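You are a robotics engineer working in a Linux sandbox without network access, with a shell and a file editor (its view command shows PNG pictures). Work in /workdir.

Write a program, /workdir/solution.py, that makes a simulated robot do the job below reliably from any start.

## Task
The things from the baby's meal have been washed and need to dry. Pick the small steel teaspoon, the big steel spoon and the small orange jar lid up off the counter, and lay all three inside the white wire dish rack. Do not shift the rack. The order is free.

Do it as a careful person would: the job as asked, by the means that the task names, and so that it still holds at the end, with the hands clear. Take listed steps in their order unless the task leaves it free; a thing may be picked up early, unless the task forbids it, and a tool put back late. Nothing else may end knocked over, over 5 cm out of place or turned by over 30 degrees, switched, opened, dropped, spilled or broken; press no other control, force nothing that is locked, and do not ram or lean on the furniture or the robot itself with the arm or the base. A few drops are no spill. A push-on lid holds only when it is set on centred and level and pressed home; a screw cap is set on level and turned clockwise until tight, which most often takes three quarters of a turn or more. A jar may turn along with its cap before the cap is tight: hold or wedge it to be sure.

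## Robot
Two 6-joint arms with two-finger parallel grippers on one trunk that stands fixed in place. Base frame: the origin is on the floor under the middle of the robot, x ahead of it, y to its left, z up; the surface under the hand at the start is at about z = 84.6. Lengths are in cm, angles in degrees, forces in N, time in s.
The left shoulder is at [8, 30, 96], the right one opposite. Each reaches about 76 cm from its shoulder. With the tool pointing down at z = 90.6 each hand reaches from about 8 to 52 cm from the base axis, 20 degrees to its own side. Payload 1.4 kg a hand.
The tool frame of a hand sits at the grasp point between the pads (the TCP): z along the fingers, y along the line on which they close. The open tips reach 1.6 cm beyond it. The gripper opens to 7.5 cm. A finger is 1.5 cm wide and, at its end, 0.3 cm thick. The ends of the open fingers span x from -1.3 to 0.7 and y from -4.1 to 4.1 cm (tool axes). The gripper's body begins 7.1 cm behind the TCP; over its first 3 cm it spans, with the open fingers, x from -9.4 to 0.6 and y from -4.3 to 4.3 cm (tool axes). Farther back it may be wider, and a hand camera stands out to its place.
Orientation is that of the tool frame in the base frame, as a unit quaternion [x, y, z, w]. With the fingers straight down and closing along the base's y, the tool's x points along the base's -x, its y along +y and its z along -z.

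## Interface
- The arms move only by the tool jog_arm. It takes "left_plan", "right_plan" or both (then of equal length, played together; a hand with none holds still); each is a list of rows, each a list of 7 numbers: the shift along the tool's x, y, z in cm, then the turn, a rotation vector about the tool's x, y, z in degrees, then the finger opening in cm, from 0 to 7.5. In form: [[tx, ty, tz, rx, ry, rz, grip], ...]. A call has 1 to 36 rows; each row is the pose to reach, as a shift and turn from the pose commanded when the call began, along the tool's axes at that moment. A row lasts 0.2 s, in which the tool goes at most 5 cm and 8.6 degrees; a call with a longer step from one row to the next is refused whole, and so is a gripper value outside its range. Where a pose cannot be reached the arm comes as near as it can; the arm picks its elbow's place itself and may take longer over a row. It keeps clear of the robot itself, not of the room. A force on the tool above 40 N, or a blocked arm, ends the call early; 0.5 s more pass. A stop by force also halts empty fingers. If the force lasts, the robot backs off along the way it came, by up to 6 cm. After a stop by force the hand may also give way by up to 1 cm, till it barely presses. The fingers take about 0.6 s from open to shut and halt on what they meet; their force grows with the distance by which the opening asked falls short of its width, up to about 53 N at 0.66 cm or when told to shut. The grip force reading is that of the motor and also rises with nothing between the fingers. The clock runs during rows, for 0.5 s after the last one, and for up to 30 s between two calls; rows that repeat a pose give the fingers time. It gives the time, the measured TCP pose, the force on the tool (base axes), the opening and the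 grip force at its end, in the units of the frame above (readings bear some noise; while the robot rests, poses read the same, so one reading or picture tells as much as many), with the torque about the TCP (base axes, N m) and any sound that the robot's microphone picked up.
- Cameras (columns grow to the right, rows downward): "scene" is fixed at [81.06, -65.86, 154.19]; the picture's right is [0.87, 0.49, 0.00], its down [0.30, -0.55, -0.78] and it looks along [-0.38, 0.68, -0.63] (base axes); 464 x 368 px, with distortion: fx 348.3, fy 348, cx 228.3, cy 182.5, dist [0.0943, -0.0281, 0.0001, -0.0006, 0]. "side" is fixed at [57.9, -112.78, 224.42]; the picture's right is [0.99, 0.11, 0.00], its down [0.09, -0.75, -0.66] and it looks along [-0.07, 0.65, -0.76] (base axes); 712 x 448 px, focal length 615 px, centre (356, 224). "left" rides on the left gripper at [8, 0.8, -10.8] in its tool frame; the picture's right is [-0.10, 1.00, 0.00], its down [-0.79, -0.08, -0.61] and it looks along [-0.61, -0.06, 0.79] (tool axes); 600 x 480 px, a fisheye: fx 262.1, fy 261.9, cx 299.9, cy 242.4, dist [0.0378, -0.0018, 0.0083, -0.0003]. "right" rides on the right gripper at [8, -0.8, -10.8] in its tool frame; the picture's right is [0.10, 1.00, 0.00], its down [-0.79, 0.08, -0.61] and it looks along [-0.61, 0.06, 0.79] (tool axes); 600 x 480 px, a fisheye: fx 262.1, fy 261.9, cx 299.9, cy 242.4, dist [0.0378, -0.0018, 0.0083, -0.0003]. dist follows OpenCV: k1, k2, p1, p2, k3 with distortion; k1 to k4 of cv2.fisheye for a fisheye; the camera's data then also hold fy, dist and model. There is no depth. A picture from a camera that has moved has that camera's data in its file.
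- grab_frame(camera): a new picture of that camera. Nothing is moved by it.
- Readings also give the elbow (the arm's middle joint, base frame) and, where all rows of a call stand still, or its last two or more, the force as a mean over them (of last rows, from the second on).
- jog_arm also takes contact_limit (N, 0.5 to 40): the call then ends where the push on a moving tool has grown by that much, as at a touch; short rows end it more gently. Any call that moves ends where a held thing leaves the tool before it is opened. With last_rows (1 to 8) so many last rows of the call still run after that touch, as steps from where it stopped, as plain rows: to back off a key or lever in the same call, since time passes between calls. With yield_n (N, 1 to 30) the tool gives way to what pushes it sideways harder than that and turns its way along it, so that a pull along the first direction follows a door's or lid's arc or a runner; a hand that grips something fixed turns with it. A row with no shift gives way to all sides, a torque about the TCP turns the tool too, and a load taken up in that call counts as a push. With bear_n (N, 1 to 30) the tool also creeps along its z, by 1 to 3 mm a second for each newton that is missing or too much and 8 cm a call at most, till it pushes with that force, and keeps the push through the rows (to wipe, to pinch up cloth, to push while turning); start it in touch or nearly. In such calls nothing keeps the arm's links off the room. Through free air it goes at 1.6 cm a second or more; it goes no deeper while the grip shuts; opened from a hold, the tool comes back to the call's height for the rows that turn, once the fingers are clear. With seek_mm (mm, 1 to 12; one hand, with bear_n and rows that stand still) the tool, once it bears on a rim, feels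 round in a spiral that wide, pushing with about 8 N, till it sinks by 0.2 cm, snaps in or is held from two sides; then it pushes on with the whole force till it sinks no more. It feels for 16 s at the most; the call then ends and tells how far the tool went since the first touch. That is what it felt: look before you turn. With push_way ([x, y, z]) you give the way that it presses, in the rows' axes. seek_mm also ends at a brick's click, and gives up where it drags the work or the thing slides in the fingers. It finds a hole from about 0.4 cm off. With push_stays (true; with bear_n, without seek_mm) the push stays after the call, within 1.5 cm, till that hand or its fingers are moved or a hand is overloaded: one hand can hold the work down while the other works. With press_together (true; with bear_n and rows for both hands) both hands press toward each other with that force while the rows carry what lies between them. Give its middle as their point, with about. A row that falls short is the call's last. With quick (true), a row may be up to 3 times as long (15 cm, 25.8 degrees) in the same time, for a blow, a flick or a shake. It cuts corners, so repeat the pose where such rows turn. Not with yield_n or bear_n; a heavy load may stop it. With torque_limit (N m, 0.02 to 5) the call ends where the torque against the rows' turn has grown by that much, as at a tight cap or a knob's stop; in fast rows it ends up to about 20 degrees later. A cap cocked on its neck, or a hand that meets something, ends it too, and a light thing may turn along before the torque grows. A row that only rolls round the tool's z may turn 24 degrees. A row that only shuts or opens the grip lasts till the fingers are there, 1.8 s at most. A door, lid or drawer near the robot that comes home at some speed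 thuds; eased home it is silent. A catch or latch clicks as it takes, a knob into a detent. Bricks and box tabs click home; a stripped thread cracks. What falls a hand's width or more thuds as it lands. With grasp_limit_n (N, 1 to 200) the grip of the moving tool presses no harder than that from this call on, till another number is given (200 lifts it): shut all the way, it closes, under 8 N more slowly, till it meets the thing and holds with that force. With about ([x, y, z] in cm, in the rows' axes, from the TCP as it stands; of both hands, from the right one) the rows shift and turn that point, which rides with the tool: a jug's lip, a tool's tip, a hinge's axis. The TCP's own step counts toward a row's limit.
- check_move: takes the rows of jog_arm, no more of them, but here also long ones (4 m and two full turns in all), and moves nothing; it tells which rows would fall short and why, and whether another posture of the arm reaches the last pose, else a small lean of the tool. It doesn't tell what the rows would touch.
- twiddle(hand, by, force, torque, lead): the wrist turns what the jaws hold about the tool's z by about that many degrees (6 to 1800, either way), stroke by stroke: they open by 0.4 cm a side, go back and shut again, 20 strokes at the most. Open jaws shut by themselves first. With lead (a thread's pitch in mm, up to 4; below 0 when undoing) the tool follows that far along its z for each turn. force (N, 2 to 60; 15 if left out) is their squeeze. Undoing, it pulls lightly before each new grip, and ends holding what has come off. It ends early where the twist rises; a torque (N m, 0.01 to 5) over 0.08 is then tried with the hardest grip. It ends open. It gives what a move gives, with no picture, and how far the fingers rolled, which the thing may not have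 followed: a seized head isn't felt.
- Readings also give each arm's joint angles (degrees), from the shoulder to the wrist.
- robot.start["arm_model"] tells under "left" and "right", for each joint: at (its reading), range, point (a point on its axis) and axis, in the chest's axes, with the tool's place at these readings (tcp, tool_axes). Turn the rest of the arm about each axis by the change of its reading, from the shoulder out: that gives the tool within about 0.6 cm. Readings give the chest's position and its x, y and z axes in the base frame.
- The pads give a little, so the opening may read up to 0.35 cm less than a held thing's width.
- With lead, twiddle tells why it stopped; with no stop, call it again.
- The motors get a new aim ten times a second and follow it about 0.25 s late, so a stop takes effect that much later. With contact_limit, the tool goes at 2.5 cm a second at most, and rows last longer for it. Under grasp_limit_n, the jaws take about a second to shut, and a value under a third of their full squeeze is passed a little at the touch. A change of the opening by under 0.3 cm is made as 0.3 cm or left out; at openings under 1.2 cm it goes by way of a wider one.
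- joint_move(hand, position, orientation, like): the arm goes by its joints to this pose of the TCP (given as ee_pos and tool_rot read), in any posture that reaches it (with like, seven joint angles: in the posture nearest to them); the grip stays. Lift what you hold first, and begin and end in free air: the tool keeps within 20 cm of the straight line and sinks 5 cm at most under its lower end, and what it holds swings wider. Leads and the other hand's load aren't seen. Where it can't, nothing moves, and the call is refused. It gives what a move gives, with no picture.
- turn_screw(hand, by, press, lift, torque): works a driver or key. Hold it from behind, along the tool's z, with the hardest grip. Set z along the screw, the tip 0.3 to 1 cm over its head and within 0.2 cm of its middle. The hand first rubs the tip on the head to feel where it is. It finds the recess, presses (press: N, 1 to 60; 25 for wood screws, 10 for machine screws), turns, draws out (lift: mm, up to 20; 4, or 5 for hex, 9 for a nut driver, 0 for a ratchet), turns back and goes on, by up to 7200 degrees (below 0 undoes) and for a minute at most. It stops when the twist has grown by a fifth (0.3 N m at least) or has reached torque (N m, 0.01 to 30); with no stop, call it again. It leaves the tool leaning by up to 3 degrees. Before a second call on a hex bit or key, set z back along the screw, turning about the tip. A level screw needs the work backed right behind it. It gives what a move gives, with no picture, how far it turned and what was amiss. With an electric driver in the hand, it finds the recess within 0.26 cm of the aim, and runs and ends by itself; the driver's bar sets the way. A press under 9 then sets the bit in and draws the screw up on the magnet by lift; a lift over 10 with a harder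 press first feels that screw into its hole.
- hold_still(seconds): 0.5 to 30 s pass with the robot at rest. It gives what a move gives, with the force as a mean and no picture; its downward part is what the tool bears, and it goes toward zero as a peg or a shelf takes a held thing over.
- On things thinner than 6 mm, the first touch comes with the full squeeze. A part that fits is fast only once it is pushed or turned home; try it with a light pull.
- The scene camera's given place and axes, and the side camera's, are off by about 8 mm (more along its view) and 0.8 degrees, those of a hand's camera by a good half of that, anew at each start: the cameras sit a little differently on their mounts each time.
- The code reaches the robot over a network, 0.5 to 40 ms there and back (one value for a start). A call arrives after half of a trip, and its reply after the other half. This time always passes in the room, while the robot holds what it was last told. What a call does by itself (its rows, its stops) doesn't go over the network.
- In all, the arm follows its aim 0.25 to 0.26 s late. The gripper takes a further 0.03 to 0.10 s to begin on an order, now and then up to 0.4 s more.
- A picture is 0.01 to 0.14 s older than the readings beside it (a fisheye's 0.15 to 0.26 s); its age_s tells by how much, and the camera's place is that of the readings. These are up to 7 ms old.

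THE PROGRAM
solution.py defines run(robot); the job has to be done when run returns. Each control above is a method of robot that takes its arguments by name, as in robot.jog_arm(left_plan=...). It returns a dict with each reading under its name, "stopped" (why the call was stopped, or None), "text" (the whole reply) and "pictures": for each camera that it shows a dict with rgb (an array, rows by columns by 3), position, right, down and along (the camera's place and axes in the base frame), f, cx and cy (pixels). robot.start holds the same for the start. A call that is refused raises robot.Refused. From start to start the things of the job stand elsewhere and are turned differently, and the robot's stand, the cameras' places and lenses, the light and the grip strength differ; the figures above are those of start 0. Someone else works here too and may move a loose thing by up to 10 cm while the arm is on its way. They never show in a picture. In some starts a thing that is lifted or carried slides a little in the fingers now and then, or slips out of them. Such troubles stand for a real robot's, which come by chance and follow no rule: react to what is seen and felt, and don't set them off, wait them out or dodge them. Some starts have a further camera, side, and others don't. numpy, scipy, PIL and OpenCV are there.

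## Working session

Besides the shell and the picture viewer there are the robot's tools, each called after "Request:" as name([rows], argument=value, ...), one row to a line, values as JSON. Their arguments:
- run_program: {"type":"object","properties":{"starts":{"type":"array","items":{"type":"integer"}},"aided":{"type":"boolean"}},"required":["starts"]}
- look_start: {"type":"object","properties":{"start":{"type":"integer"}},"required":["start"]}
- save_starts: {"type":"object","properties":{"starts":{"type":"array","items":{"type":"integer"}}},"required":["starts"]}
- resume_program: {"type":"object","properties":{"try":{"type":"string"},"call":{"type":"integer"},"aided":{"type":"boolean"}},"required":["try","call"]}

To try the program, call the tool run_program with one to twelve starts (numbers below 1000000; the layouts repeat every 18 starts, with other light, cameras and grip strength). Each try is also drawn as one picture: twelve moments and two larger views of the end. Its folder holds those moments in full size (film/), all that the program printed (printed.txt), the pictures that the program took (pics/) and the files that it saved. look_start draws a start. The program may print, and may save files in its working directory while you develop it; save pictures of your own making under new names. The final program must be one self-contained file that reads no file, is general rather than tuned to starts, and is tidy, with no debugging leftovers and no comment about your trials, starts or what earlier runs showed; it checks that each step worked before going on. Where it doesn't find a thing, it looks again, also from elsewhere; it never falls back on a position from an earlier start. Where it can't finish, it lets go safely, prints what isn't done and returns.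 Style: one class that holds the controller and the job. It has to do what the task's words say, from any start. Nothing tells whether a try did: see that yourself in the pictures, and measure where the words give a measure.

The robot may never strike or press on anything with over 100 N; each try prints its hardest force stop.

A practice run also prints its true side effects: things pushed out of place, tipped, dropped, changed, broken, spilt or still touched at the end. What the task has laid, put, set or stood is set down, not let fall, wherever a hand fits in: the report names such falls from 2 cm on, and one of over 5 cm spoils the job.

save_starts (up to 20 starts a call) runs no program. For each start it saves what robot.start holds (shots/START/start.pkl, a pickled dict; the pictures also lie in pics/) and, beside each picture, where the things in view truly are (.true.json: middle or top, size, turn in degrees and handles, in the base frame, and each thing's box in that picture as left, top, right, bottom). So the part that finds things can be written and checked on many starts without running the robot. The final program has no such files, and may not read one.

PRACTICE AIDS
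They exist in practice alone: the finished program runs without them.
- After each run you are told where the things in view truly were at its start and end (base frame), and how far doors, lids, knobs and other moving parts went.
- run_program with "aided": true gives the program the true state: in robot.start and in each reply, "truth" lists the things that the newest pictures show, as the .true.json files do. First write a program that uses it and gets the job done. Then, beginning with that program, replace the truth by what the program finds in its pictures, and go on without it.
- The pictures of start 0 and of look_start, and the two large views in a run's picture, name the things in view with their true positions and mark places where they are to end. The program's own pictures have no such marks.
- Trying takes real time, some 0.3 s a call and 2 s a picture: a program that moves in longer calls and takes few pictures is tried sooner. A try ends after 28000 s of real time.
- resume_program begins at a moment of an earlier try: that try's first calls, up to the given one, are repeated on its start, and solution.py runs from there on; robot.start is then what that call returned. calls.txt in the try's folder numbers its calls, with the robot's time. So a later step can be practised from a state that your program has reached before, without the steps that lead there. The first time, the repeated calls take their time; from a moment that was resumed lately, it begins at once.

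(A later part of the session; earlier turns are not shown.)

```bash
cd /workdir && cat src/30_things* src/40_arm* src/45_hand*
```

```text
# ---------------------------------------------------------------- the things

SPOON_SCALE = {"teaspoon": 1.0, "spoon": 1.35}
LID_RADIUS, LID_HEIGHT = 2.55, 1.2
# the teaspoon's handle from its end to the neck: place, half width, height; the bowl lies toward +x
HANDLE = np.array([(-7, 0.1, 0.2), (-6.8, 0.36, 0.18), (-6.3, 0.47, 0.15), (-5, 0.47, 0.16), (-3, 0.4, 0.42),
                   (0, 0.26, 0.93), (2.2, 0.23, 1.22)])


def handle_at(x):
    return np.interp(x, HANDLE[:, 0], HANDLE[:, 1]), np.interp(x, HANDLE[:, 0], HANDLE[:, 2])


def shape_of(name):
    """A thing's outline (points, their directions and parts) and the balls that fill it."""
    if name == "lid":
        angle = np.linspace(0, 2 * np.pi, 40, endpoint=False)
        ring = np.c_[np.cos(angle), np.sin(angle), 0 * angle]
        balls = np.c_[np.r_[ring[::4] * (LID_RADIUS - 0.6), [[0, 0, 0]]] + [0, 0, 0.6], np.full(11, 0.6)]
        return SimpleNamespace(points=ring * LID_RADIUS + [0, 0, LID_HEIGHT / 2], along=ring @ turn(2, 90).T,
                               parts=np.array([ring[:, 0] > 0, ring[:, 0] <= 0], float), balls=balls)
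    x = np.r_[-6.98, -6.8, np.linspace(-6.4, 2.0, 18)]
    angle = np.radians(np.linspace(155, 6, 14))
    handle = np.c_[x, np.transpose(handle_at(x))]
    bowl = np.c_[4.7 + 2.3 * np.cos(angle), 1.45 * np.sin(angle) * (1 - 0.1 * np.cos(angle)), 0.95 - 0.15 * np.cos(angle)]
    side = np.r_[handle, bowl]
    along = unit(np.r_[np.gradient(handle, axis=0), np.gradient(bowl, axis=0)])
    in_bowl = np.tile(side[:, 0] > 2.3, 2)
    x = np.linspace(-6.7, 2.2, 9)
    balls = np.r_[np.c_[x, 0 * x, np.maximum(handle_at(x)[1], 0.3), 0 * x + 0.3],
                  [(3.3, 0, 0.65, 0.6), (4.6, 0.85, 0.65, 0.6), (4.6, -0.85, 0.65, 0.6), (4.6, 0, 0.6, 0.6), (6.4, 0, 0.65, 0.6)]]
    scale = SPOON_SCALE[name]
    return SimpleNamespace(points=np.r_[side, side * [1, -1, 1]] * scale, along=np.r_[along, along * [1, -1, 1]],
                           parts=np.array([in_bowl, ~in_bowl], float), balls=balls * scale)


SHAPES = {name: shape_of(name) for name in ("spoon", "teaspoon", "lid")}


def orangeness(rgb):
    red, green, blue = np.moveaxis(rgb + 0.015, -1, 0)
    return np.clip(np.log(red / np.sqrt(green * blue)), 0, 1.1)


def edge_field(name, rgb):
    """Edge directions as doubled-angle vectors, of length one on a clear edge of such a thing."""
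    image = blur(rgb, 0.8)
    image = orangeness(image)[..., None] if name == "lid" else np.log(image + 0.25 * np.median(image) + 0.01)
    dy, dx = np.gradient(image, axis=(0, 1))
    xx, yy, xy = (dx * dx).mean(2), (dy * dy).mean(2), (dx * dy).mean(2)
    power = xx + yy
    crest = np.sqrt(power / (cv2.dilate(power, disc(3)) + 1e-9))
    weight = crest / (power + (0.06 if name == "lid" else 0.045) ** 2)
    return np.dstack([(xx - yy) * weight, 2 * xy * weight]).astype(np.float32)


def doubled(direction):
    """The doubled-angle vector of the normal to a line with this direction."""
    x, y = np.moveaxis(unit(direction), -1, 0)
    return np.stack([y * y - x * x, -2 * x * y], -1)


def prepare(view):
    """Adds to a view, whose pose is known, what the search for things needs."""
    view.clear = view.free.copy()
    ends = [np.rint(project(view, WIRES.points + s * WIRES.along) * 8).astype(int).tolist() for s in (-0.8, 0.8)]
    widths = 2.2 * WIRES.radius * view.focal[0] / np.maximum(norm(WIRES.points - view.eye[:3, 3], axis=1), 2)
    ahead = (WIRES.points - view.eye[:3, 3]) @ view.eye[:3, 2] > 0.5
    for k in np.flatnonzero(ahead):
        cv2.line(view.clear, ends[0][k], ends[1][k], 0, int(widths[k] + (3 if view.fisheye else 1.5)), shift=3)
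    view.edges = {name: edge_field(name, view.rgb) for name in ("lid", "spoon")}
    view.edges["teaspoon"] = view.edges["spoon"]
    return view


def without(view, name, place):
    """A copy of the view in which a known thing is blanked out."""
    clear = view.clear.copy()
    balls = SHAPES[name].balls
    middles = moved(place, balls[:, :3])
    radii = (balls[:, 3] + 0.6) * view.focal[0] / np.maximum(norm(middles - view.eye[:3, 3], axis=1), 2)
    for uv, radius in zip(project(view, middles).astype(int).tolist(), radii):
        cv2.circle(clear, uv, int(radius + 1), 0, -1)
    return SimpleNamespace(**{**vars(view), "clear": clear})


def outline_score(name, views, soft=0.0):
    """A function that tells, from 0 to 1, how well the views show the thing at each of some poses."""
    shape = SHAPES[name]
    maps = [np.dstack([view.edges[name] * view.clear[..., None], view.clear]) for view in views]
    if soft:
        maps = [blur(m, soft * (1 if view.fisheye else 0.4)) for m, view in zip(maps, views)]

    def score(poses):
        points, along = moved(poses, shape.points), shape.along @ np.swapaxes(poses[:, :3, :3], 1, 2)
        agreed = seen = orange = 0
        for view, field in zip(views, maps):
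            outline = points
            if name == "lid":
                far_side = ((points - points.mean(1, keepdims=True)) * (points - view.eye[:3, 3])).sum(-1)
                outline = points + np.sign(far_side)[..., None] * 0.45 * LID_HEIGHT * poses[:, None, :3, 2]
                top = project(view, moved(poses, shape.points[::3] * [0.7, 0.7, 2]))
                orange = orange + ((orangeness(sample(view.rgb, top)) > 0.55) * sample(view.clear, top)).mean(1)
            uv = project(view, outline)
            found = sample(field, uv) * (1 if view.fisheye else 0.5)
            agreed = agreed + (found[..., :2] * doubled(project(view, outline + 0.1 * along) - uv)).sum(-1)
            seen = seen + found[..., 2]
        parts = agreed @ shape.parts.T / np.maximum(seen @ shape.parts.T, 0.5 * shape.parts.sum(1))
        return (parts.mean(1) + parts.min(1)) / 2 * (np.minimum(0.3 + 3 * orange, 1) if name == "lid" else 1)

    return score


def standing_out(name, views, place):
    """From 0 to 1: how far a spoon's bowl and handle both differ from a plain ground round them."""
    shape = SHAPES[name]
    outward = shape.along @ turn(2, 90).T * np.sign(shape.points[:, 1:2]) * [1, 1, 0]
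    probes = moved(place, np.stack([shape.points * [0.98, 0.5, 1], shape.points + 0.5 * outward, shape.points + 1.1 * outward]))
    odd, seen = np.zeros((2, 2, 3))
    for view in views:
        uv = project(view, probes)
        colour = np.log(sample(view.rgb, uv) + 0.02)
        weight = (sample(view.clear, uv) > 0.9) * (1 if view.fisheye else 0.5)
        for k, part in enumerate(shape.parts):
            ground = colour[1:][weight[1:] * part > 0]
            if len(ground) > 8:
                gap = colour - np.median(ground, 0)
                odd[k] += (np.clip(np.maximum(gap, -0.6 * gap).max(-1) / 0.2 - 0.7, 0, 1) * weight) @ part
                seen[k] += weight @ part
    share = odd / np.maximum(seen, 10)
    contrast = np.maximum(share[:, 0] - share[:, 1:].mean(1), 0)
    return (contrast.mean() + contrast.min()) / 2


def lying(name, rows, height):
    """The poses of a thing from rows of x, y, heading and the roll of a spoon about its neck."""
    neck = pose(place=(0, 0, handle_at(0)[1] * SPOON_SCALE.get(name, 0)))
    return flat(rows, height) @ neck @ pose(turn(0, np.clip(rows[..., 3], -22, 22))) @ inv(neck)


def fit_outline(name, views, seeds, height, rng, doubt=lambda spots: 0):
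    """The best spot of a lying thing near any of the seeds, and its merit from 0 to 1."""
    scale = np.array([1, 1, 0, 0] if name == "lid" else [1, 1, 7, 40])
    rough, fine = outline_score(name, views, 2.0), outline_score(name, views)
    spots, _ = climb(lambda s: rough(flat(s, height)) - doubt(s), seeds, 0.5 * scale[:3], rng, rounds=5, children=40, shrink=0.75)
    rows, merits = climb(lambda r: fine(lying(name, r, height)) - doubt(r[:, :3]), np.c_[spots, 0 * spots[:, 0]][:12],
                         0.2 * scale, rng, rounds=9, children=30, shrink=0.8)
    if name != "lid":
        merits = np.sqrt(np.maximum(merits, 0) * [standing_out(name, views, place) for place in lying(name, rows, height)])
    return rows[merits.argmax(), :3], merits.max()


def proposals(name, view, low, high, height=0.0, count=10):
    """Likely places of a thing within a rectangle, by matching its outline on the view's plan."""
    cell, half, shape = 0.25, 42, SHAPES[name]
    xs, ys = (np.arange(a - half * cell, b + half * cell, cell / 2) for a, b in zip(low, high))
    uv = project(view, grid(xs, ys, [height + 0.7])).reshape(len(xs), len(ys), 2)
    field = edge_field(name, sample(view.rgb, uv)) * sample(view.clear, uv)[..., None]
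    field = np.ascontiguousarray(blur(field, 2.5 if name == "lid" else 1.3)[::2, ::2])
    best = heading_at = 0
    for heading in [0] if name == "lid" else range(0, 360, 4):
        stencil = np.zeros((2 * half + 1, 2 * half + 1, 2), np.float32)
        cells = np.rint(shape.points @ turn(2, heading).T / cell).astype(int) + half
        stencil[cells[:, 0], cells[:, 1]] = (doubled((shape.along @ turn(2, heading).T)[:, 1::-1])
                                             * (1 + (name != "lid") * shape.parts[0][:, None]))
        match = cv2.matchTemplate(field, stencil, cv2.TM_CCORR)
        heading_at, best = np.where(match > best, heading, heading_at), np.maximum(best, match)
    spots = []
    for _ in range(count):
        i, j = np.unravel_index(best.argmax(), best.shape)
        spots.append((xs[2 * (i + half)], ys[2 * (j + half)], heading_at[i, j]))
        cv2.circle(best, (int(j), int(i)), 14, -1, -1)
    return spots


def search(name, views, middle, reach, rng):
    """The likeliest pose of a thing within a square, on the counter or in the rack, and its merit."""
    inner = np.array(LOOPS[2][:2]) - 2
    low, high = middle - reach, middle + reach
    found = []
    for height, low, high in (0, low, high), (RACK_FLOOR, np.maximum(low, -inner), np.minimum(high, inner)):
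        if (high - low).min() > 1:
            seeds = [spot for view in views for spot in proposals(name, view, low, high, height)]
            spot, merit = fit_outline(name, views, seeds, height, rng)
            misplaced = (outside_rack(spot * [1, 1, 0]) < -1) != (height > 0)
            found.append((flat(spot, height), merit - 0.08 * misplaced))
    return max(found, key=lambda item: item[1])


def track(name, views, place, spread, rng):
    """The pose of a thing near where it is thought to be, and its merit."""
    before = spot_of(place)
    seeds = before + rng.normal(size=(16, 3)) * spread * np.linspace(0, 1, 16)[:, None]
    spot, merit = fit_outline(name, views, seeds, place[2, 3], rng, lambda spots: 0.015 * (((spots - before) / spread) ** 2).sum(1))
    return flat(spot, place[2, 3]), merit


def apart(name, one, other):
    """How far any part of a thing lies from where it would at another pose."""
    return norm(moved(one - other, SHAPES[name].balls[:, :3] * (name != "lid")), axis=1).max()


# ---------------------------------------------------------------- the arms

UPPER_ARM, FOREARM, ELBOW_CROOK, SHOULDER_OUT, WRIST_LINK = 26.4, 25.23, 13.77, 2.0, 7.39
TCP_FROM_WRIST = np.array([4.4, 0, 16.63])
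JOINT_LOW = np.array([-120, -60, 26, -84, -80, -113])
JOINT_HIGH = np.array([120, 100, 150, 84, 80, 113])


def wrist_frame(root, q):
    """The frame at the wrist's centre, ahead of the last two joints, for joint angles q."""
    upper, fore = np.radians(q[..., 1]), np.radians(q[..., 1] + q[..., 2] - ELBOW_CROOK)
    pitch = q[..., 1] + q[..., 2] + q[..., 3]
    link = np.radians(pitch)
    out = SHOULDER_OUT + UPPER_ARM * np.sin(upper) + FOREARM * np.sin(fore) + WRIST_LINK * np.sin(link)
    up = UPPER_ARM * np.cos(upper) + FOREARM * np.cos(fore) + WRIST_LINK * np.cos(link)
    swing = np.radians(q[..., 0])
    place = np.stack([out * np.cos(swing), out * np.sin(swing), up], -1)
    return root @ pose(turn(2, q[..., 0]) @ turn(1, pitch), place)


def forward(root, q):
    """The tool's pose for the angles of swing, shoulder, elbow, wrist pitch, wrist yaw and roll."""
    rotation = turn(0, -q[..., 4]) @ turn(2, q[..., 5])
    return wrist_frame(root, q) @ pose(rotation, rotation @ TCP_FROM_WRIST)


def inverse(root, tool):
    """The joint angles for tool poses; a pose beyond reach gives a straight elbow."""
    tool = inv(root) @ tool
    axes = tool[..., :3, :3]
    wrist = tool[..., :3, 3] - axes @ TCP_FROM_WRIST
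    swing = np.degrees(np.arctan2(wrist[..., 1], wrist[..., 0]))
    axes = turn(2, -swing) @ axes
    pitch = np.pi - np.arctan2(axes[..., 0, 2], -axes[..., 2, 2])
    yaw = np.arcsin(np.clip(axes[..., 1, 2], -1, 1))
    axes = turn(1, -np.degrees(pitch)) @ axes
    roll = np.arctan2(-axes[..., 0, 1], axes[..., 0, 0])
    out = np.hypot(wrist[..., 0], wrist[..., 1]) - SHOULDER_OUT - WRIST_LINK * np.sin(pitch)
    up = wrist[..., 2] - WRIST_LINK * np.cos(pitch)
    cosine = (out ** 2 + up ** 2 - UPPER_ARM ** 2 - FOREARM ** 2) / (2 * UPPER_ARM * FOREARM)
    bend = np.arccos(np.clip(cosine, -1, 1))
    shoulder = np.arctan2(out, up) - np.arctan2(FOREARM * np.sin(bend), UPPER_ARM + FOREARM * np.cos(bend))
    elbow = bend + np.radians(ELBOW_CROOK)
    return np.stack([swing, *np.degrees([shoulder, elbow, pitch - shoulder - elbow, yaw, roll])], -1)


def within_range(q):
    """How far joint angles stay inside their limits."""
    return np.minimum(q - JOINT_LOW, JOINT_HIGH - q).min(-1)


# ---------------------------------------------------------------- the hand

FINGER_EDGE = np.array([(0.7, 0, 1.7), (0.7, 0.3, 1.7), (-0.6, 0, 1.7), (-2.4, 0, -0.3), (-4.8, 0, -4), (0.7, 0.9, -0.6),
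                        (0.6, 2.6, -4.6), (0.6, 2.6, -6.5), (-9, 2.6, -6.5), (-9, 0, -6.5)])


def open_pixels(view, mount, opening):
    """The part of a hand camera's picture that shows the room, not the hand or the lens's rim."""
    rows, columns = np.indices(view.free.shape)
    free = (np.hypot(columns - view.centre[0], rows - view.centre[1]) < 1.12 * view.focal[0]).astype(np.uint8)
    solids = [(FINGER_EDGE + [0, opening / 2, 0]) * [1, s, 1] for s in (1, -1)]
    solids += [grid([-9, 0.7], np.linspace(-4.8, 4.8, 5), [-8.5, -6]), grid([-7, -1.5], [-3, 3], [-16, -8])]
    for solid in solids:
        outline = cv2.convexHull(pixels(view, moved(inv(mount), solid)).astype(np.int32))
        cv2.fillConvexPoly(free, outline, 0)
    return cv2.erode(free, disc(7)).astype(np.float32)


def mount_shift(view, mount, opening):
    """How far a hand camera sits from its told place, by the dark fingertips before a light wall."""
    tips = np.array([[0.55, s * (opening / 2 + 0.1), 1.6] for s in (-1, 1)])
    grey = blur(np.sqrt(view.rgb.mean(2)), 0.7)
    seen = []
    for u, v in np.rint(pixels(view, moved(inv(mount), tips))).astype(int):
        patch = cv2.resize(grey[v - 35:v + 55, u - 40:u + 40], None, fx=4, fy=4, interpolation=cv2.INTER_CUBIC)
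        dark, light = np.percentile(patch[-80:], 25), np.median(patch[:160])
        _, labels, stats, _ = cv2.connectedComponentsWithStats((patch < 0.45 * dark + 0.55 * light).astype(np.uint8))
        if light < 1.2 * dark or len(stats) < 2:
            return None
        rows, columns = np.nonzero(labels == 1 + stats[1:, cv2.CC_STAT_AREA].argmax())
        if rows.min() < 8 or np.ptp(columns[rows < rows.min() + 40]) > 64:
            return None
        seen.append([u - 40.4 + columns[rows < rows.min() + 5].mean() / 4, v - 35.5 + rows.min() / 4])
    sight = rays(view, seen) @ mount[:3, :3].T
    across = np.eye(3) - sight[:, :, None] * sight[:, None]
    place = np.linalg.solve(across.sum(0), np.einsum("nij,nj->i", across, tips))
    miss = norm(np.einsum("nij,nj->ni", across, tips - place), axis=1).max()
    shift = place - mount[:3, 3]
    return shift if miss < 0.15 and norm(shift) < 1.8 else None
```

```bash
cd /workdir && cat src/50_room* src/55_counter* src/60_plan*; cat dev/debug.py dev/build.sh dev/lg.sh
```

```text
# ---------------------------------------------------------------- clearance

# balls (x, y, z, radius) that fill the shut left finger, the rest of the hand, and the wrist
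FINGER = np.array([(0.4, 0.15, 1.3, 0.3), (-0.4, 0.15, 1.3, 0.3), (0.3, 0.35, 0, 0.4), (-1.5, 0.35, 0, 0.45),
                   (0, 0.7, -1.6, 0.7), (-2.5, 0.7, -1.6, 0.75), (-0.4, 1.2, -3.8, 1.1), (-3.5, 1.2, -3.8, 1.1),
                   *grid([-0.4, -3, -5.5, -8], [1.3], [-6], [1.1])])
PALM = np.r_[grid([-0.4, -3, -5.7, -8.4], [-3.6, 3.6], [-8.2], [1.1]), grid([-0.4, -8.4], [-1.2, 1.2], [-8.2], [1.1]),
             grid([-4.4], [0], [-11, -14, -17, -20], [3]), np.linspace((1.6, 0, -8.7, 0.7), (6.3, 0, -10.5, 0.7), 4),
             grid([8.4], [-0.8, 0.8], [-11.4], [1.7])]
WRIST = np.array([(-6, 0, 0, 3.8), (0, 0, -WRIST_LINK, 4)])
TIP_BALLS = 8
CRUISE_HEIGHT = 15.0


def hand_balls(opening):
    """The hand's balls in the tool frame, those of the fingertips first."""
    finger = FINGER + [0, opening / 2, 0, 0]
    return np.r_[np.stack([finger, finger * [1, -1, 1, 1]], 1).reshape(-1, 4), PALM]


def moved_balls(transform, balls):
    middles = moved(transform, balls[:, :3])
    return np.concatenate([middles, np.broadcast_to(balls[:, 3:], middles.shape[:-1] + (1,))], -1)


def lowest(balls):
    return (balls[..., 2] - balls[..., 3]).min(-1)


def outside_rack(points):
    """The level distance of points from the rack's flaring wall, below zero within it."""
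    x, y, top, _ = LOOPS[0]
    dx, dy = np.abs(points[..., 0]) - x + CORNER, np.abs(points[..., 1]) - y + CORNER
    flare = 0.053 * np.clip(top - points[..., 2], 0, 10)
    return np.hypot(np.maximum(dx, 0), np.maximum(dy, 0)) + np.minimum(np.maximum(dx, dy), 0) - CORNER + flare


def side_gap(balls, others):
    """The least gap from balls to the rack's wall and hoops and to the points of other things."""
    z = balls[..., 2]
    wall = np.hypot(outside_rack(balls), z - np.clip(z, LOOPS[2][2], LOOPS[0][2])) - 0.35
    low, high = (CROSS_WIRES[-1] + 0.4, HOOP_SPAN[0], 2), (CROSS_WIRES[2] + 0.4, HOOP_SPAN[1], HOOP_TOP)
    hoops = norm(balls[..., :3] - np.clip(balls[..., :3], low, high), axis=-1) - 0.2
    rest = np.minimum(others.query(balls[..., :3], distance_upper_bound=7)[0], 7)
    return (np.minimum(np.minimum(wall, hoops), rest) - balls[..., 3]).min(-1)


def tool_at(arm, q):
    """The tool's true pose when the joints read q."""
    return forward(arm.root, q + arm.offset)


def joints_for(arm, tool):
    return inverse(arm.root, tool) - arm.offset


def arm_balls(arm, q, opening):
    return np.concatenate([moved_balls(tool_at(arm, q), hand_balls(opening)),
                           moved_balls(wrist_frame(arm.root, q + arm.offset), WRIST)], -2)


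def arm_gap(balls, others):
    """The least gap of the hand and wrist; the fingertips alone may touch the counter or the rack's floor."""
    body = balls[..., TIP_BALLS:, :]
    within, bottom = outside_rack(body) < 0, body[..., 2] - body[..., 3]
    over_rim = np.where(within == within[..., :1], np.inf, body[..., 2] - LOOPS[0][2]).min(-1)
    return np.minimum(side_gap(balls, others) + np.minimum(over_rim, 0), 1.5 * (bottom - RACK_FLOOR * within).min(-1))


def risk(gap):
    """The cost of passing at a gap: one at a touch, next to nothing from 2 cm on."""
    return np.exp(-np.maximum(gap, 0) / 0.6) + np.maximum(-gap, 0) / 0.3


# ---------------------------------------------------------------- paths

SHOULDER_UP = np.array([0, -1, 0, 0, 0, 0])
RAISES = np.arange(0, 36.0)


def sweep(arm, q, others):
    """The least gap and the lowest point of the arm with its load, for any array of postures."""
    balls = arm_balls(arm, q, arm.width)
    gap, bottom = arm_gap(balls, others), lowest(balls)
    if arm.load:
        load = moved_balls(tool_at(arm, q) @ arm.held, SHAPES[arm.load].balls)
        floor = np.hypot(np.maximum(outside_rack(load), 0), load[..., 2] - 2) - 0.35 - load[..., 3]
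        gap, bottom = np.min([gap, side_gap(load, others), floor.min(-1)], 0), np.minimum(bottom, lowest(load))
    return gap, bottom


def raise_needed(arm, q, others):
    """How far the shoulder has to rise from each posture to clear all, and the risk on the way."""
    gap, bottom = sweep(arm, q[:, None] + RAISES[:, None] * SHOULDER_UP, others)
    clear = (bottom > CRUISE_HEIGHT) & (gap > 2)
    clear[:, -1] = True
    angle = RAISES[clear.argmax(1)]
    return angle, (risk(gap) * (RAISES <= angle[:, None])).sum(1)


def way_up(arm, q, others):
    """Postures from q up to free air: a straight draw-back where that helps, then a rise by the shoulder."""
    length, heading, rise = np.r_[np.zeros((1, 3)), grid([1.5, 3.5, 6, 9], range(0, 360, 20), [0.4, 2])].T
    shifts = np.c_[length * np.cos(np.radians(heading)), length * np.sin(np.radians(heading)), rise]
    wanted = pose(place=shifts[:, None] * np.linspace(0, 1, 7)[:, None]) @ tool_at(arm, q)
    drawn = np.clip(joints_for(arm, wanted), np.minimum(q, JOINT_LOW), np.maximum(q, JOINT_HIGH))
    astray = norm((tool_at(arm, drawn) - wanted)[..., :3, 3], axis=-1).max(1)
    angle, rising = raise_needed(arm, drawn[:, -1], others)
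    best = (rising + (risk(sweep(arm, drawn, others)[0]).mean(1) + 0.08) * (length + rise / 2) + 5 * astray).argmin()
    return np.r_[drawn[best], [drawn[best, -1] + angle[best] * SHOULDER_UP]]


def way_across(arm, start, goal, others):
    """Postures from one place in free air to another."""
    between = np.linspace(start, goal, 8)[1:-1]
    return np.r_[between + raise_needed(arm, between, others)[0][:, None] * SHOULDER_UP, [goal]]


# ---------------------------------------------------------------- the counter

PLAN_CELLS = np.arange(-70.0, 71)


def bare_pixels(view, beside):
    """The part of a hand camera's picture that shows plain counter like that at the points beside."""
    uv = project(view, beside)
    uv = uv[sample(view.clear, uv) > 0.99]
    if len(uv) < 10:
        return np.zeros_like(view.clear)
    colour = np.log(blur(cv2.medianBlur(view.rgb, 5), 1.2) + 0.02)
    colour -= np.median(sample(colour, uv), 0)
    shade = colour.mean(2)
    tint = norm(blur(colour - shade[..., None], 1.5), axis=2)
    plain = (tint < 0.13) & (np.abs(shade + 0.2) < 0.8) & (np.hypot(*np.gradient(shade)) < 0.035) & (view.clear > 0.5)
    _, labels = cv2.connectedComponents(cv2.morphologyEx(plain.astype(np.uint8), cv2.MORPH_OPEN, disc(5)))
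    met = labels[uv[:, 1].astype(int), uv[:, 0].astype(int)]
    return cv2.dilate(np.isin(labels, met[met > 0]).astype(np.float32), disc(5))


def map_counter(views, places):
    """The free counter as a goal, and points on whatever else stands on it; places holds the known things."""
    cells = grid(PLAN_CELLS, PLAN_CELLS, [0]).reshape(len(PLAN_CELLS), -1, 3).swapaxes(0, 1)
    known = cKDTree(np.vstack([moved(place, SHAPES[name].balls[:, :3]) for name, place in places.items()]))
    from_known = known.query(cells)[0]
    masks = [bare_pixels(view, cells[(np.abs(from_known - 3.5) < 1) & (outside_rack(cells) > 2)]) for view in views]

    def shown(images, points):
        return np.any([sample(image, project(view, points)) > 0.5 for image, view in zip(images, views)], 0)

    bare = shown(masks, cells)
    top = np.zeros(bare.shape, np.uint8)
    if bare.any():
        cv2.fillConvexPoly(top, cv2.convexHull(cv2.findNonZero(bare.astype(np.uint8))), 1)
    covered = (top > 0) & ~bare & (from_known > 3) & (outside_rack(cells) > 2)
    covered = cv2.morphologyEx(covered.astype(np.uint8), cv2.MORPH_OPEN, np.ones((3, 3))) > 0
    room = cv2.distanceTransform(top * (~covered & (outside_rack(cells) > 0)), cv2.DIST_L2, 5)
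    columns = cells[covered][:, None] + np.arange(0.5, 18, 1.5)[:, None] * [0, 0, 1]
    solid = np.cumprod(shown([view.clear for view in views], columns) & ~shown(masks, columns), 1) > 0
    return SimpleNamespace(points=cells[room > 4, :2], room=room, clutter=columns[solid])


def counter_goal(counter, name):
    def cost(spots):
        middles = moved(flat(spots), SHAPES[name].balls[:, :3])
        return 3 * risk(sample(counter.room, middles[..., :2] - PLAN_CELLS[0]).min(1) / 2 - 1)

    return SimpleNamespace(points=counter.points, cost=cost)


# ---------------------------------------------------------------- plans
# A plan is a row of numbers: the spot where the thing lies (x, y, heading) and its height, the hold
# on it (place along it, yaw, tilt and side lean of the hand) and the berth it goes to (x, y, heading,
# pitch, roll and the lift it needs there to lie on another thing).

SPOT, HEIGHT, HOLD, BERTH = slice(0, 3), 3, slice(4, 8), slice(8, 14)
FINGERS_DOWN = np.diag([-1.0, 1, -1])
PAD_MIDDLE = np.array([0, 0, 0.9])
REACH = 68.0
PICK_OPENING = {"spoon": 3.0, "teaspoon": 2.6, "lid": 6.9}
RELEASE_OPENING = {"spoon": 1.5, "teaspoon": 1.3, "lid": 6.2}
LID_SEATS = ((CROSS_WIRES[1:] + CROSS_WIRES[:-1]) / 2)[-np.diff(CROSS_WIRES) < 3.5]


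def hand_rotation(yaw, tilt, lean=0.0):
    return turn(2, yaw) @ turn(0, lean) @ turn(1, -tilt) @ FINGERS_DOWN


def grasp_pose(name, hold):
    """The tool's pose in the frame of a lying thing, with the open fingertips just on the ground."""
    along, yaw, tilt, lean = np.moveaxis(hold, -1, 0)
    tool = pose(hand_rotation(yaw, tilt, lean), along[..., None] * [1, 0, 0]) @ pose(place=-PAD_MIDDLE)
    tool[..., 2, 3] -= lowest(moved_balls(tool, hand_balls(PICK_OPENING[name])[:TIP_BALLS]))
    return tool


def berth_pose(name, berth, grasp):
    """The pose of a held thing at a berth, so low that it or a fingertip meets the ground there."""
    x, y, heading, pitch, roll, lift = np.moveaxis(berth, -1, 0)
    place = pose(turn(2, heading) @ turn(1, pitch) @ turn(0, roll), np.stack([x, y, 0 * x], -1))
    tips = moved_balls(place @ grasp, hand_balls(RELEASE_OPENING[name])[:TIP_BALLS])
    bottom = np.minimum(lowest(moved_balls(place, SHAPES[name].balls)), lowest(tips))
    place[..., 2, 3] = ground_at(place) - bottom + np.maximum(lift, 0)
    return place


def ground_at(place):
    return RACK_FLOOR * (outside_rack(place[..., :3, 3]) < 0)


def posture_cost(arm, tool, opening, others):
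    """The risk of a collision or of a joint's limit, for a stack of tool poses."""
    q = joints_for(arm, tool)
    margin = within_range(q)
    stretched = 0.15 * np.exp((JOINT_LOW[2] - q[:, 2]) / 12)
    cost = risk(margin / 3) + stretched + norm((tool_at(arm, q) - tool)[:, :3, 3], axis=1) + 15
    cost[margin > -3] += risk(arm_gap(arm_balls(arm, q[margin > -3], opening), others)) - 15
    return cost


def pick_cost(arm, name, plans, others):
    along, _, tilt, lean = plans[:, HOLD].T
    along, lean = along / SPOON_SCALE.get(name, 1), lean / (12 if name == "lid" else 30)
    awkward = 0.03 * (along - 0.5) ** 2 + 3 * np.maximum(np.abs(along) - 1.2, 0) + lean ** 2 + (tilt / 200) ** 2
    tool = flat(plans[:, SPOT], plans[:, HEIGHT]) @ grasp_pose(name, plans[:, HOLD])
    return awkward + posture_cost(arm, tool, PICK_OPENING[name], others)


def berth_cost(arm, name, berths, grasp, others):
    place = berth_pose(name, berths, grasp)
    fall = place[:, 2, 3] - ground_at(place)
    slant = norm(berths[:, 3:5], axis=1) / (25 if name == "lid" else 60)
    return (posture_cost(arm, place @ grasp, RELEASE_OPENING[name], others) + (fall / 2.5) ** 2 + slant ** 2
            + 0.7 * risk(side_gap(moved_balls(place, SHAPES[name].balls), others)))


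def unsteady_in_rack(name, spots):
    """A cost for lying where the floor's wires would not bear the thing well."""
    x, y, heading = spots.T
    cost = 3 * np.maximum(outside_rack(moved(flat(spots), SHAPES[name].balls[:, :3])).max(1) + 1.2, 0)
    if name == "lid":
        return cost + 2 * np.abs(x[:, None] - LID_SEATS).min(1) + 0.08 * np.minimum((y - LONG_WIRES[0]) ** 2 / 2, 1)
    return cost + 3 * np.sin(np.radians(heading)) ** 4


def rack_goal(name):
    """A goal holds points where a thing may be laid and a cost for lying at any spot."""
    return SimpleNamespace(points=grid(np.arange(-15, 15.5, 0.5), range(-12, 13)), cost=lambda spots: unsteady_in_rack(name, spots))


def carry_cost(arm, name, goal, plans, others):
    berths = plans[:, BERTH]
    return (pick_cost(arm, name, plans, others) + goal.cost(berths[:, :3])
            + berth_cost(arm, name, berths, grasp_pose(name, plans[:, HOLD]), others))


def random_berths(goal, count, rng):
    """Level berths, from the better part of a goal."""
    spots = np.c_[rng.choice(goal.points, 3 * count), rng.uniform(0, 360, 3 * count)]
    return np.c_[spots[np.argsort(goal.cost(spots))[:count]], np.zeros((count, 3))]


def draft_plans(arm, name, spots, height, goal, others, rng):
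    """Random plans that begin with a likely pick, and for each the index of its spot."""
    source = rng.integers(len(spots), size=4000)
    spots, holds = spots[source], rng.uniform([-0.5, 0, -40, -10], [1.2, 0, 53, 10], (len(source), 4))
    if name == "lid":
        spots[:, 2], holds[:, 0] = rng.uniform(0, 360, len(source)), 0
    else:
        holds[:, 1] = rng.choice([0, 180], len(source))
    picks = np.c_[spots, np.full(len(spots), height), holds]
    costs = pick_cost(arm, name, picks, others)
    kinds = holds[:, 1] + holds[:, 2] // 10
    kept = np.concatenate([np.argsort(costs + 999 * (kinds != kind))[:8] for kind in np.unique(kinds)])
    kept = rng.choice(kept[costs[kept] < costs.min() + 2], 7000)
    return np.c_[picks[kept], random_berths(goal, len(kept), rng)], source[kept]


def search_step(name):
    """How a search varies each number of a plan; the round lid may be taken from any side."""
    return np.r_[(0, 0, 6, 0, 0, 0, 4, 2) if name == "lid" else (0, 0, 0, 0, 0.3, 0, 5, 3), 1, 1, 6, 2, 4, 0.2]


def cheapest(cost, seeds, step, rng, count=12):
    """The row of least cost that a search from the best seeds finds, and its cost."""
    rows = seeds[np.argsort(cost(seeds))[:count]]
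    rows, _ = climb(lambda r: -cost(r), rows, step, rng, rounds=10, children=30, shrink=0.9)
    rows, values = climb(lambda r: -cost(r), rows[:3], step / 2, rng, rounds=24, children=50, shrink=0.91)
    return rows[0], -values[0]


def adjusted(cost, row, step, rng):
    """A row changed a little where that lowers its cost by much."""
    def total(rows):
        return cost(rows) + 0.04 * (((rows - row) / (step + 1e-9)) ** 2).sum(1)

    return cheapest(total, np.tile(row, (3, 1)), step / 2, rng)[0]


def plan_direct(arm, name, place, goal, others, rng):
    """The best plan for one arm, and its cost."""
    drafts, _ = draft_plans(arm, name, spot_of(place)[None], place[2, 3], goal, others, rng)
    return cheapest(lambda plans: carry_cost(arm, name, goal, plans, others), drafts, search_step(name), rng)


def plan_relay(first, second, name, place, counter, others, rng):
    """The best two plans by which one arm lays a thing on the counter and one takes it on to the rack."""
    rack, shared = rack_goal(name), 2 if name == "lid" else 3

    def legs(rows):
        one, two = np.split(rows.copy(), 2, axis=1)
        two[:, :shared] = one[:, BERTH][:, :shared]
        return one, two

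    def cost(rows):
        one, two = legs(rows)
        return carry_cost(first, name, counter, one, others) + carry_cost(second, name, rack, two, others)

    near = norm(counter.points - second.root[:2, 3], axis=1) < REACH
    if not near.any():
        return None, None, np.inf
    in_reach = SimpleNamespace(points=counter.points[near], cost=counter.cost)
    one, _ = draft_plans(first, name, spot_of(place)[None], place[2, 3], in_reach, others, rng)
    one = one[np.argsort(carry_cost(first, name, counter, one, others))[:400]]
    two, source = draft_plans(second, name, one[:, BERTH][:, :3], 0, rack, others, rng)
    row, value = cheapest(cost, np.c_[one[source], two], np.tile(search_step(name), 2) * 0.7, rng)
    one, two = legs(row[None])
    return one[0], two[0], value



# ======== debug hooks
import pickle, traceback
np.set_printoptions(precision=1,suppress=True,linewidth=250)
_L=[];_V=[];_S=SimpleNamespace(n=0,g=0,truth={},W=None,job=None,tag='',pic=None)
def log(*a):_L.append(f'{_S.n:3d} '+' '.join(str(x) for x in a))
class _R:
    def __init__(s,r):s.r=r;s.start=r.start;s.Refused=r.Refused;s.up(r.start)
    def up(s,o):
        for t in o.get('truth') or []:_S.truth[t['name']]=dict(t,n=_S.n)
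    def __getattr__(s,k):
        def f(**kw):
            _S.n+=1;_S.g+=k=='grab_frame';o=getattr(s.r,k)(**kw);s.up(o)
            if o.get('stopped') or any(w in o['text'] for w in('thud','click','sound')):log('TEXT',[l for l in o['text'].split('\n') if not l.startswith(('left','right','chest','time'))])
            return o
        return f
def _true(name):
    if name not in _S.truth or _S.truth[name]['n']!=_S.n:return None
    k=_S.truth['dish rack'];W=flat([*k['centre'][:2],k['yaw']],k['foot_top_z'][0]);t=_S.truth[name]
    return np.r_[moved(inv(W),[t['centre']])[0],(t['yaw']-k['yaw']+180)%360-180,t['tilt']]
def _wrap(name,before=None,after=None,cls=True):
    f=getattr(DishRackJob,name) if cls else globals()[name]
    def g(*a,**k):
        if before:before(*a,**k)
        r=f(*a,**k)
        if after:after(r,*a,**k)
        return r
    setattr(DishRackJob,name,g) if cls else globals().__setitem__(name,g)
def _reg(r,v,*a):_S.reg='-' if r is None else f'{r.share:.2f}/{r.count}'
_wrap('register',after=_reg,cls=False)
def _b(s,arm):_S.T=s.tool(arm)
def _a(v,s,arm):
    T=s.tool(arm);log('look',arm.name[0],_S.reg,'at',T[:3,3],'d',(T-_S.T)[:3,3],'w',arm.width,*(['held',moved(T@arm.held,[[0,0,.7]])[0],spot_of(T@arm.held)[2].round(),'true',_true(arm.load)] if arm.load else []))
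    _V.append(dict(n=_S.n,g=_S.g,hand=arm.name,eye=v.eye,mount=arm.mount,width=arm.width,tool=T,load=arm.load,held=arm.held,places=dict(s.places),reg=v.registered,true={n:_true(n) for n in ORDER},tag=_S.tag,q=s.joints(arm),prior=_S.T@arm.mount))
_wrap('look',_b,_a)
def _f(lab):return lambda r,name,views,*a:log('  '+lab,name,len(views),np.r_[r[0][:3,3],spot_of(r[0])[2]],'%.2f'%r[1],*(['true',_true(name)] if _true(name) is not None else []))
_wrap('track',after=_f('track'),cls=False);_wrap('search',after=_f('search'),cls=False)
_wrap('mount_shift',after=lambda r,*a:log('mount',r),cls=False)
_wrap('choose',after=lambda r,s,name,*a:log('PLAN',name,'%.2f'%r.cost,r.arm.name,r.plan))
_wrap('pick',lambda s,name:setattr(_S,'tag','pick '+name))
_wrap('lay',lambda s,arm:(setattr(_S,'tag','lay '+arm.load),log('LAY',arm.load)))
_wrap('survey',lambda s,*a:(setattr(_S,'tag','survey'),log('SURVEY')))
def _st(r,s,arm,q,*a):log('  settle',_S.n-_S.n0,(s.tool(arm)-tool_at(arm,q))[:3,3],'was',_S.m0)
def _s0(s,arm,q,*a):_S.n0=_S.n;_S.m0=(s.tool(arm)-tool_at(arm,q))[:3,3]
_wrap('settle',_s0,_st)
_wrap('lower',lambda *a:setattr(_S,'n0',_S.n),lambda r,s,arm,q,*a:log('  lower',_S.n-_S.n0,(s.tool(arm)-q)[:3,3],'lead',(arm.command-s.joints(arm))[1].round(1),'F',s.reading[arm.name+'_force'],'gap %.1f'%arm_gap(arm_balls(arm,s.joints(arm),arm.width),cKDTree(np.zeros((0,3))))))
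_wrap('grip',after=lambda r,s,arm,*a:log('  grip',a,arm.width,s.reading[arm.name+'_grasp_force']))
_J=[]
_oj=DishRackJob.jog
def _jog(s,arm,commands,**k):
    m=s.joints(arm)
    try:return _oj(s,arm,commands,**k)
    finally:_J.append(dict(n=_S.n,hand=arm.name,cmd=commands,m0=m,m1=s.joints(arm),F=s.reading[arm.name+'_force'],w=arm.width,load=arm.load,text=s.reading['text']))
DishRackJob.jog=_jog
_print=print
def print(*a):log('PRINT',str(a[0])[:150]);_print(*a)
def run(robot):
    try:DishRackJob(_R(robot)).run()
    except Exception:print(traceback.format_exc())
    finally:
        open('log.txt','w').write('\n'.join(_L)+'\n');pickle.dump(_V,open('looks.pkl','wb'));pickle.dump(_J,open('jogs.pkl','wb'))
cd /workdir; cat src/*.py > dev/lib.py; cp dev/lib.py solution.py
[ "$1" = dbg ] && cat dev/debug.py >> solution.py
python3 -c "import solution" && wc -l solution.py
# usage: lg.sh runglob [egrep pattern]
for d in /workdir/runs/$1; do echo "== $(basename $d)"; grep -E "${2:-.}" $d/log.txt | sed 's/  */ /g;s/\[ /[/g;s/ \]/]/g;s/-0\. /0 /g;s/\. / /g' | cut -c1-170; done
```

```bash
cd /workdir && ls runs | tail -8; sh dev/lg.sh '009*7' | awk '/PLAN lid/{c++} c>=2' | head -120
```

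```text
005_start3
006_start3
007_start0
007_start17
007_start7
008_start17
009_start0
009_start7
 58 PLAN lid 1.61 right [21.4 4.8 166.9 0 0 0 52.1 -6.4 1 -4.9 160.1 0.9 -4.1 -0.2]
 61 look r 0.47/402 at [23.9 4.5 19.6] d [0.2 -0.2 0.1] w 6.91
 63 look r - at [22.1 4.9 4.4] d [0 0 0.] w 6.91
 63 track lid 1 [20.8 5 0 0.1] 0.68 true [21.5 4.9 0.6 0 0.]
 63 search lid 1 [20.8 5 0 0.] 0.70 true [21.5 4.9 0.6 0 0.]
 64 settle 1 [0 0 0.3] was [0.7 -0.2 0.3]
 65 lower 1 [-0.2 0.3 1.6] lead 2.9 F [-1.7, -2.5, 3.3] gap 0.1
 66 grip (6.9,) 6.91 0.0
 67 PRINT the fingers missed the lid
 67 SURVEY
 70 look r 0.57/388 at [47 -19 16.8] d [-0.9 0.8 0.5] w 0.0
 72 look r 0.56/419 at [33.3 -12.7 15.8] d [0.3 -0.1 -0.2] w 0.0
 72 search lid 2 [21.4 4.9 0 0.] 0.74 true [21.5 4.9 0.6 0 0.]
 72 track lid 2 [21.4 4.8 0 -0.1] 0.74 true [21.5 4.9 0.6 0 0.]
 72 PLAN lid 1.59 right [21.4 4.8 167.8 0 0 0 51.9 -6.4 1 -5 160.6 3 -4.1 -0.6]
 74 look r 0.50/423 at [24.2 4.3 18.5] d [0.5 -0.4 -0.5] w 6.89
 76 look r - at [22.2 5.1 3.6] d [0 0 0.] w 6.89
 76 track lid 1 [20.8 4.8 0 -0.6] 0.59 true [21.5 4.9 0.6 0 0.]
 76 search lid 1 [20.8 4.9 0 0.] 0.60 true [21.5 4.9 0.6 0 0.]
 80 settle 4 [0.1 0.1 -0.3] was [0.8 0.3 -0.5]
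 81 look r - at [21.5 5 3.8] d [0 0 0.] w 6.89
 81 track lid 1 [20.9 4.9 0 1.2] 0.64 true [21.5 4.9 0.6 0 0.]
 81 search lid 1 [20.9 4.9 0 0.] 0.64 true [21.5 4.9 0.6 0 0.]
 81 settle 0 [0.1 0 -0.3] was [0.1 0 -0.3]
 82 lower 1 [-0.2 0.4 1.5] lead 0.9 F [0.1, -1.4, 4.1] gap -0.0
 83 grip (6.9,) 6.89 0.0
 84 PRINT the fingers missed the lid
 84 SURVEY
 87 look r 0.60/399 at [47.1 -18.4 17.1] d [-0.5 0.7 0.3] w 0.0
 89 look r 0.57/429 at [33.3 -12.4 15.7] d [0.4 0.1 0.] w 0.0
 89 search lid 2 [21.5 5 0 0.] 0.75 true [21.4 5 0.6 0 0.]
 89 track lid 2 [21.5 5 0 2.4] 0.74 true [21.4 5 0.6 0 0.]
 89 PLAN lid 1.58 right [21.5 5 164.9 0 0 0 52.1 -4.8 1 -4.9 160.9 1 -5.3 -0.]
 91 look r 0.49/416 at [23.9 4.3 17.9] d [0.4 -0.3 -0.6] w 6.91
 93 look r - at [22.3 5.2 3.7] d [0 0 0.] w 6.91
 93 track lid 1 [21.2 5 0 1.7] 0.50 true [21.4 5 0.6 0 0.]
 93 search lid 1 [21.3 4.7 0 0.] 0.51 true [21.4 5 0.6 0 0.]
 96 settle 3 [0.1 0 -0.3] was [0.5 0.2 -0.3]
 98 lower 2 [0.1 0.2 0.] lead -0.3 F [3.5, -0.1, 5.2] gap 0.1
 99 grip (0, 18) 5.02 14.1
100 LAY lid
102 look r 0.55/265 at [1.8 -5.7 20.2] d [0 0 0.1] w 4.97 held [1 -5.2 19.4] 161.0 true [0.9 -5.1 19.4 1 18.]
104 look r - at [1.4 -5.1 5.6] d [0 0 0.] w 4.94 held [0.8 -4.8 4.6] 160.0 true [0.8 -4.9 4.9 4 8.]
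106 settle 2 [0 0 -0.8] was [-0.1 0.1 -1.]
107 lower 1 [-0.4 0.6 1.3] lead 0.5 F [-1.3, -2.5, 3.6] gap 0.9
107 PRINT the lid does not get down to its place
107 LAY lid
110 look r 0.59/158 at [41 -0.6 20.7] d [-0.7 0 -0.2] w 4.94 held [40.9 0.3 19.9] 98.0 true [40.9 0.2 20 -58 16.]
112 look r - at [41.8 0.8 3.8] d [0 0 0.] w 4.94 held [41.7 1.4 2.8] 98.0 true [41.8 1.1 3.2 -58 5.]
113 settle 1 [0.1 0 0.] was [0.2 -0.2 -0.4]
114 lower 1 [0.2 -0.1 -0.3] lead 0.4 F [-3.0, -0.9, 1.4] gap 1.9
115 grip (6.2,) 6.24 0.0
117 SURVEY
119 look r 0.56/374 at [46.8 -18.2 16.5] d [-0.1 0.3 0.5] w 0.0
121 look r 0.55/417 at [33.2 -12.4 15.8] d [0.4 0.1 0.] w 0.0
121 search lid 2 [41.7 0.8 0 0.] 0.71 true [41.9 1 0.6 -59 0.]
121 track lid 2 [41.8 0.8 0 100.3] 0.71 true [41.9 1 0.6 -59 0.]
121 PLAN lid 1.10 right [41.8 0.8 83.4 0 0 0 44.6 -4.6 1 -4.8 160 -5.3 -4.9 -0.5]
123 look r - at [41.7 -0.1 18.5] d [0 0 0.] w 6.86
125 look r - at [41.9 0.3 3.3] d [0 0 0.] w 6.86
125 track lid 1 [42 1 0 100.2] 0.45 true [41.9 1 0.6 -59 0.]
125 search lid 1 [42.2 1.1 0 0.] 0.40 true [41.9 1 0.6 -59 0.]
126 settle 1 [0 0.1 0.] was [0.1 -0.4 -0.7]
127 lower 1 [0 0 -0.] lead 0.9 F [-2.7, 0.5, 4.0] gap 2.8
128 grip (0, 18) 5.02 15.1
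129 LAY lid
131 look r 0.51/267 at [2.4 -5.5 19.] d [0.4 0 -0.4] w 5.02 held [1.6 -4.9 18.2] 161.0 true [0.9 -4.7 18.3 16 21.]
133 look r - at [1.5 -5.1 6.1] d [0 0 0.] w 5.02 held [0.8 -4.7 5.1] 161.0 true [0.3 -4.5 5.2 16 10.]
133 settle 0 [-0.1 0 -0.5] was [-0.1 0 -0.5]
135 lower 2 [-0.3 0.5 0.8] lead 0.7 F [-4.5, -4.1, 2.0] gap 0.7
136 grip (6.2,) 6.22 0.0
138 SURVEY
141 look l 0.48/312 at [-2.3 -8 18.] d [-0.2 0.1 0.] w 0.0
143 look l 0.53/357 at [4.3 -7.5 18.1] d [0.2 -0.1 -0.] w 0.0
143 search lid 2 [0 -3.8 2.3 0.] 0.86 true [0 -3.7 3 15 0.]
143 track lid 2 [0 -3.7 2.3 164.5] 0.84 true [0 -3.7 3 15 0.]
```

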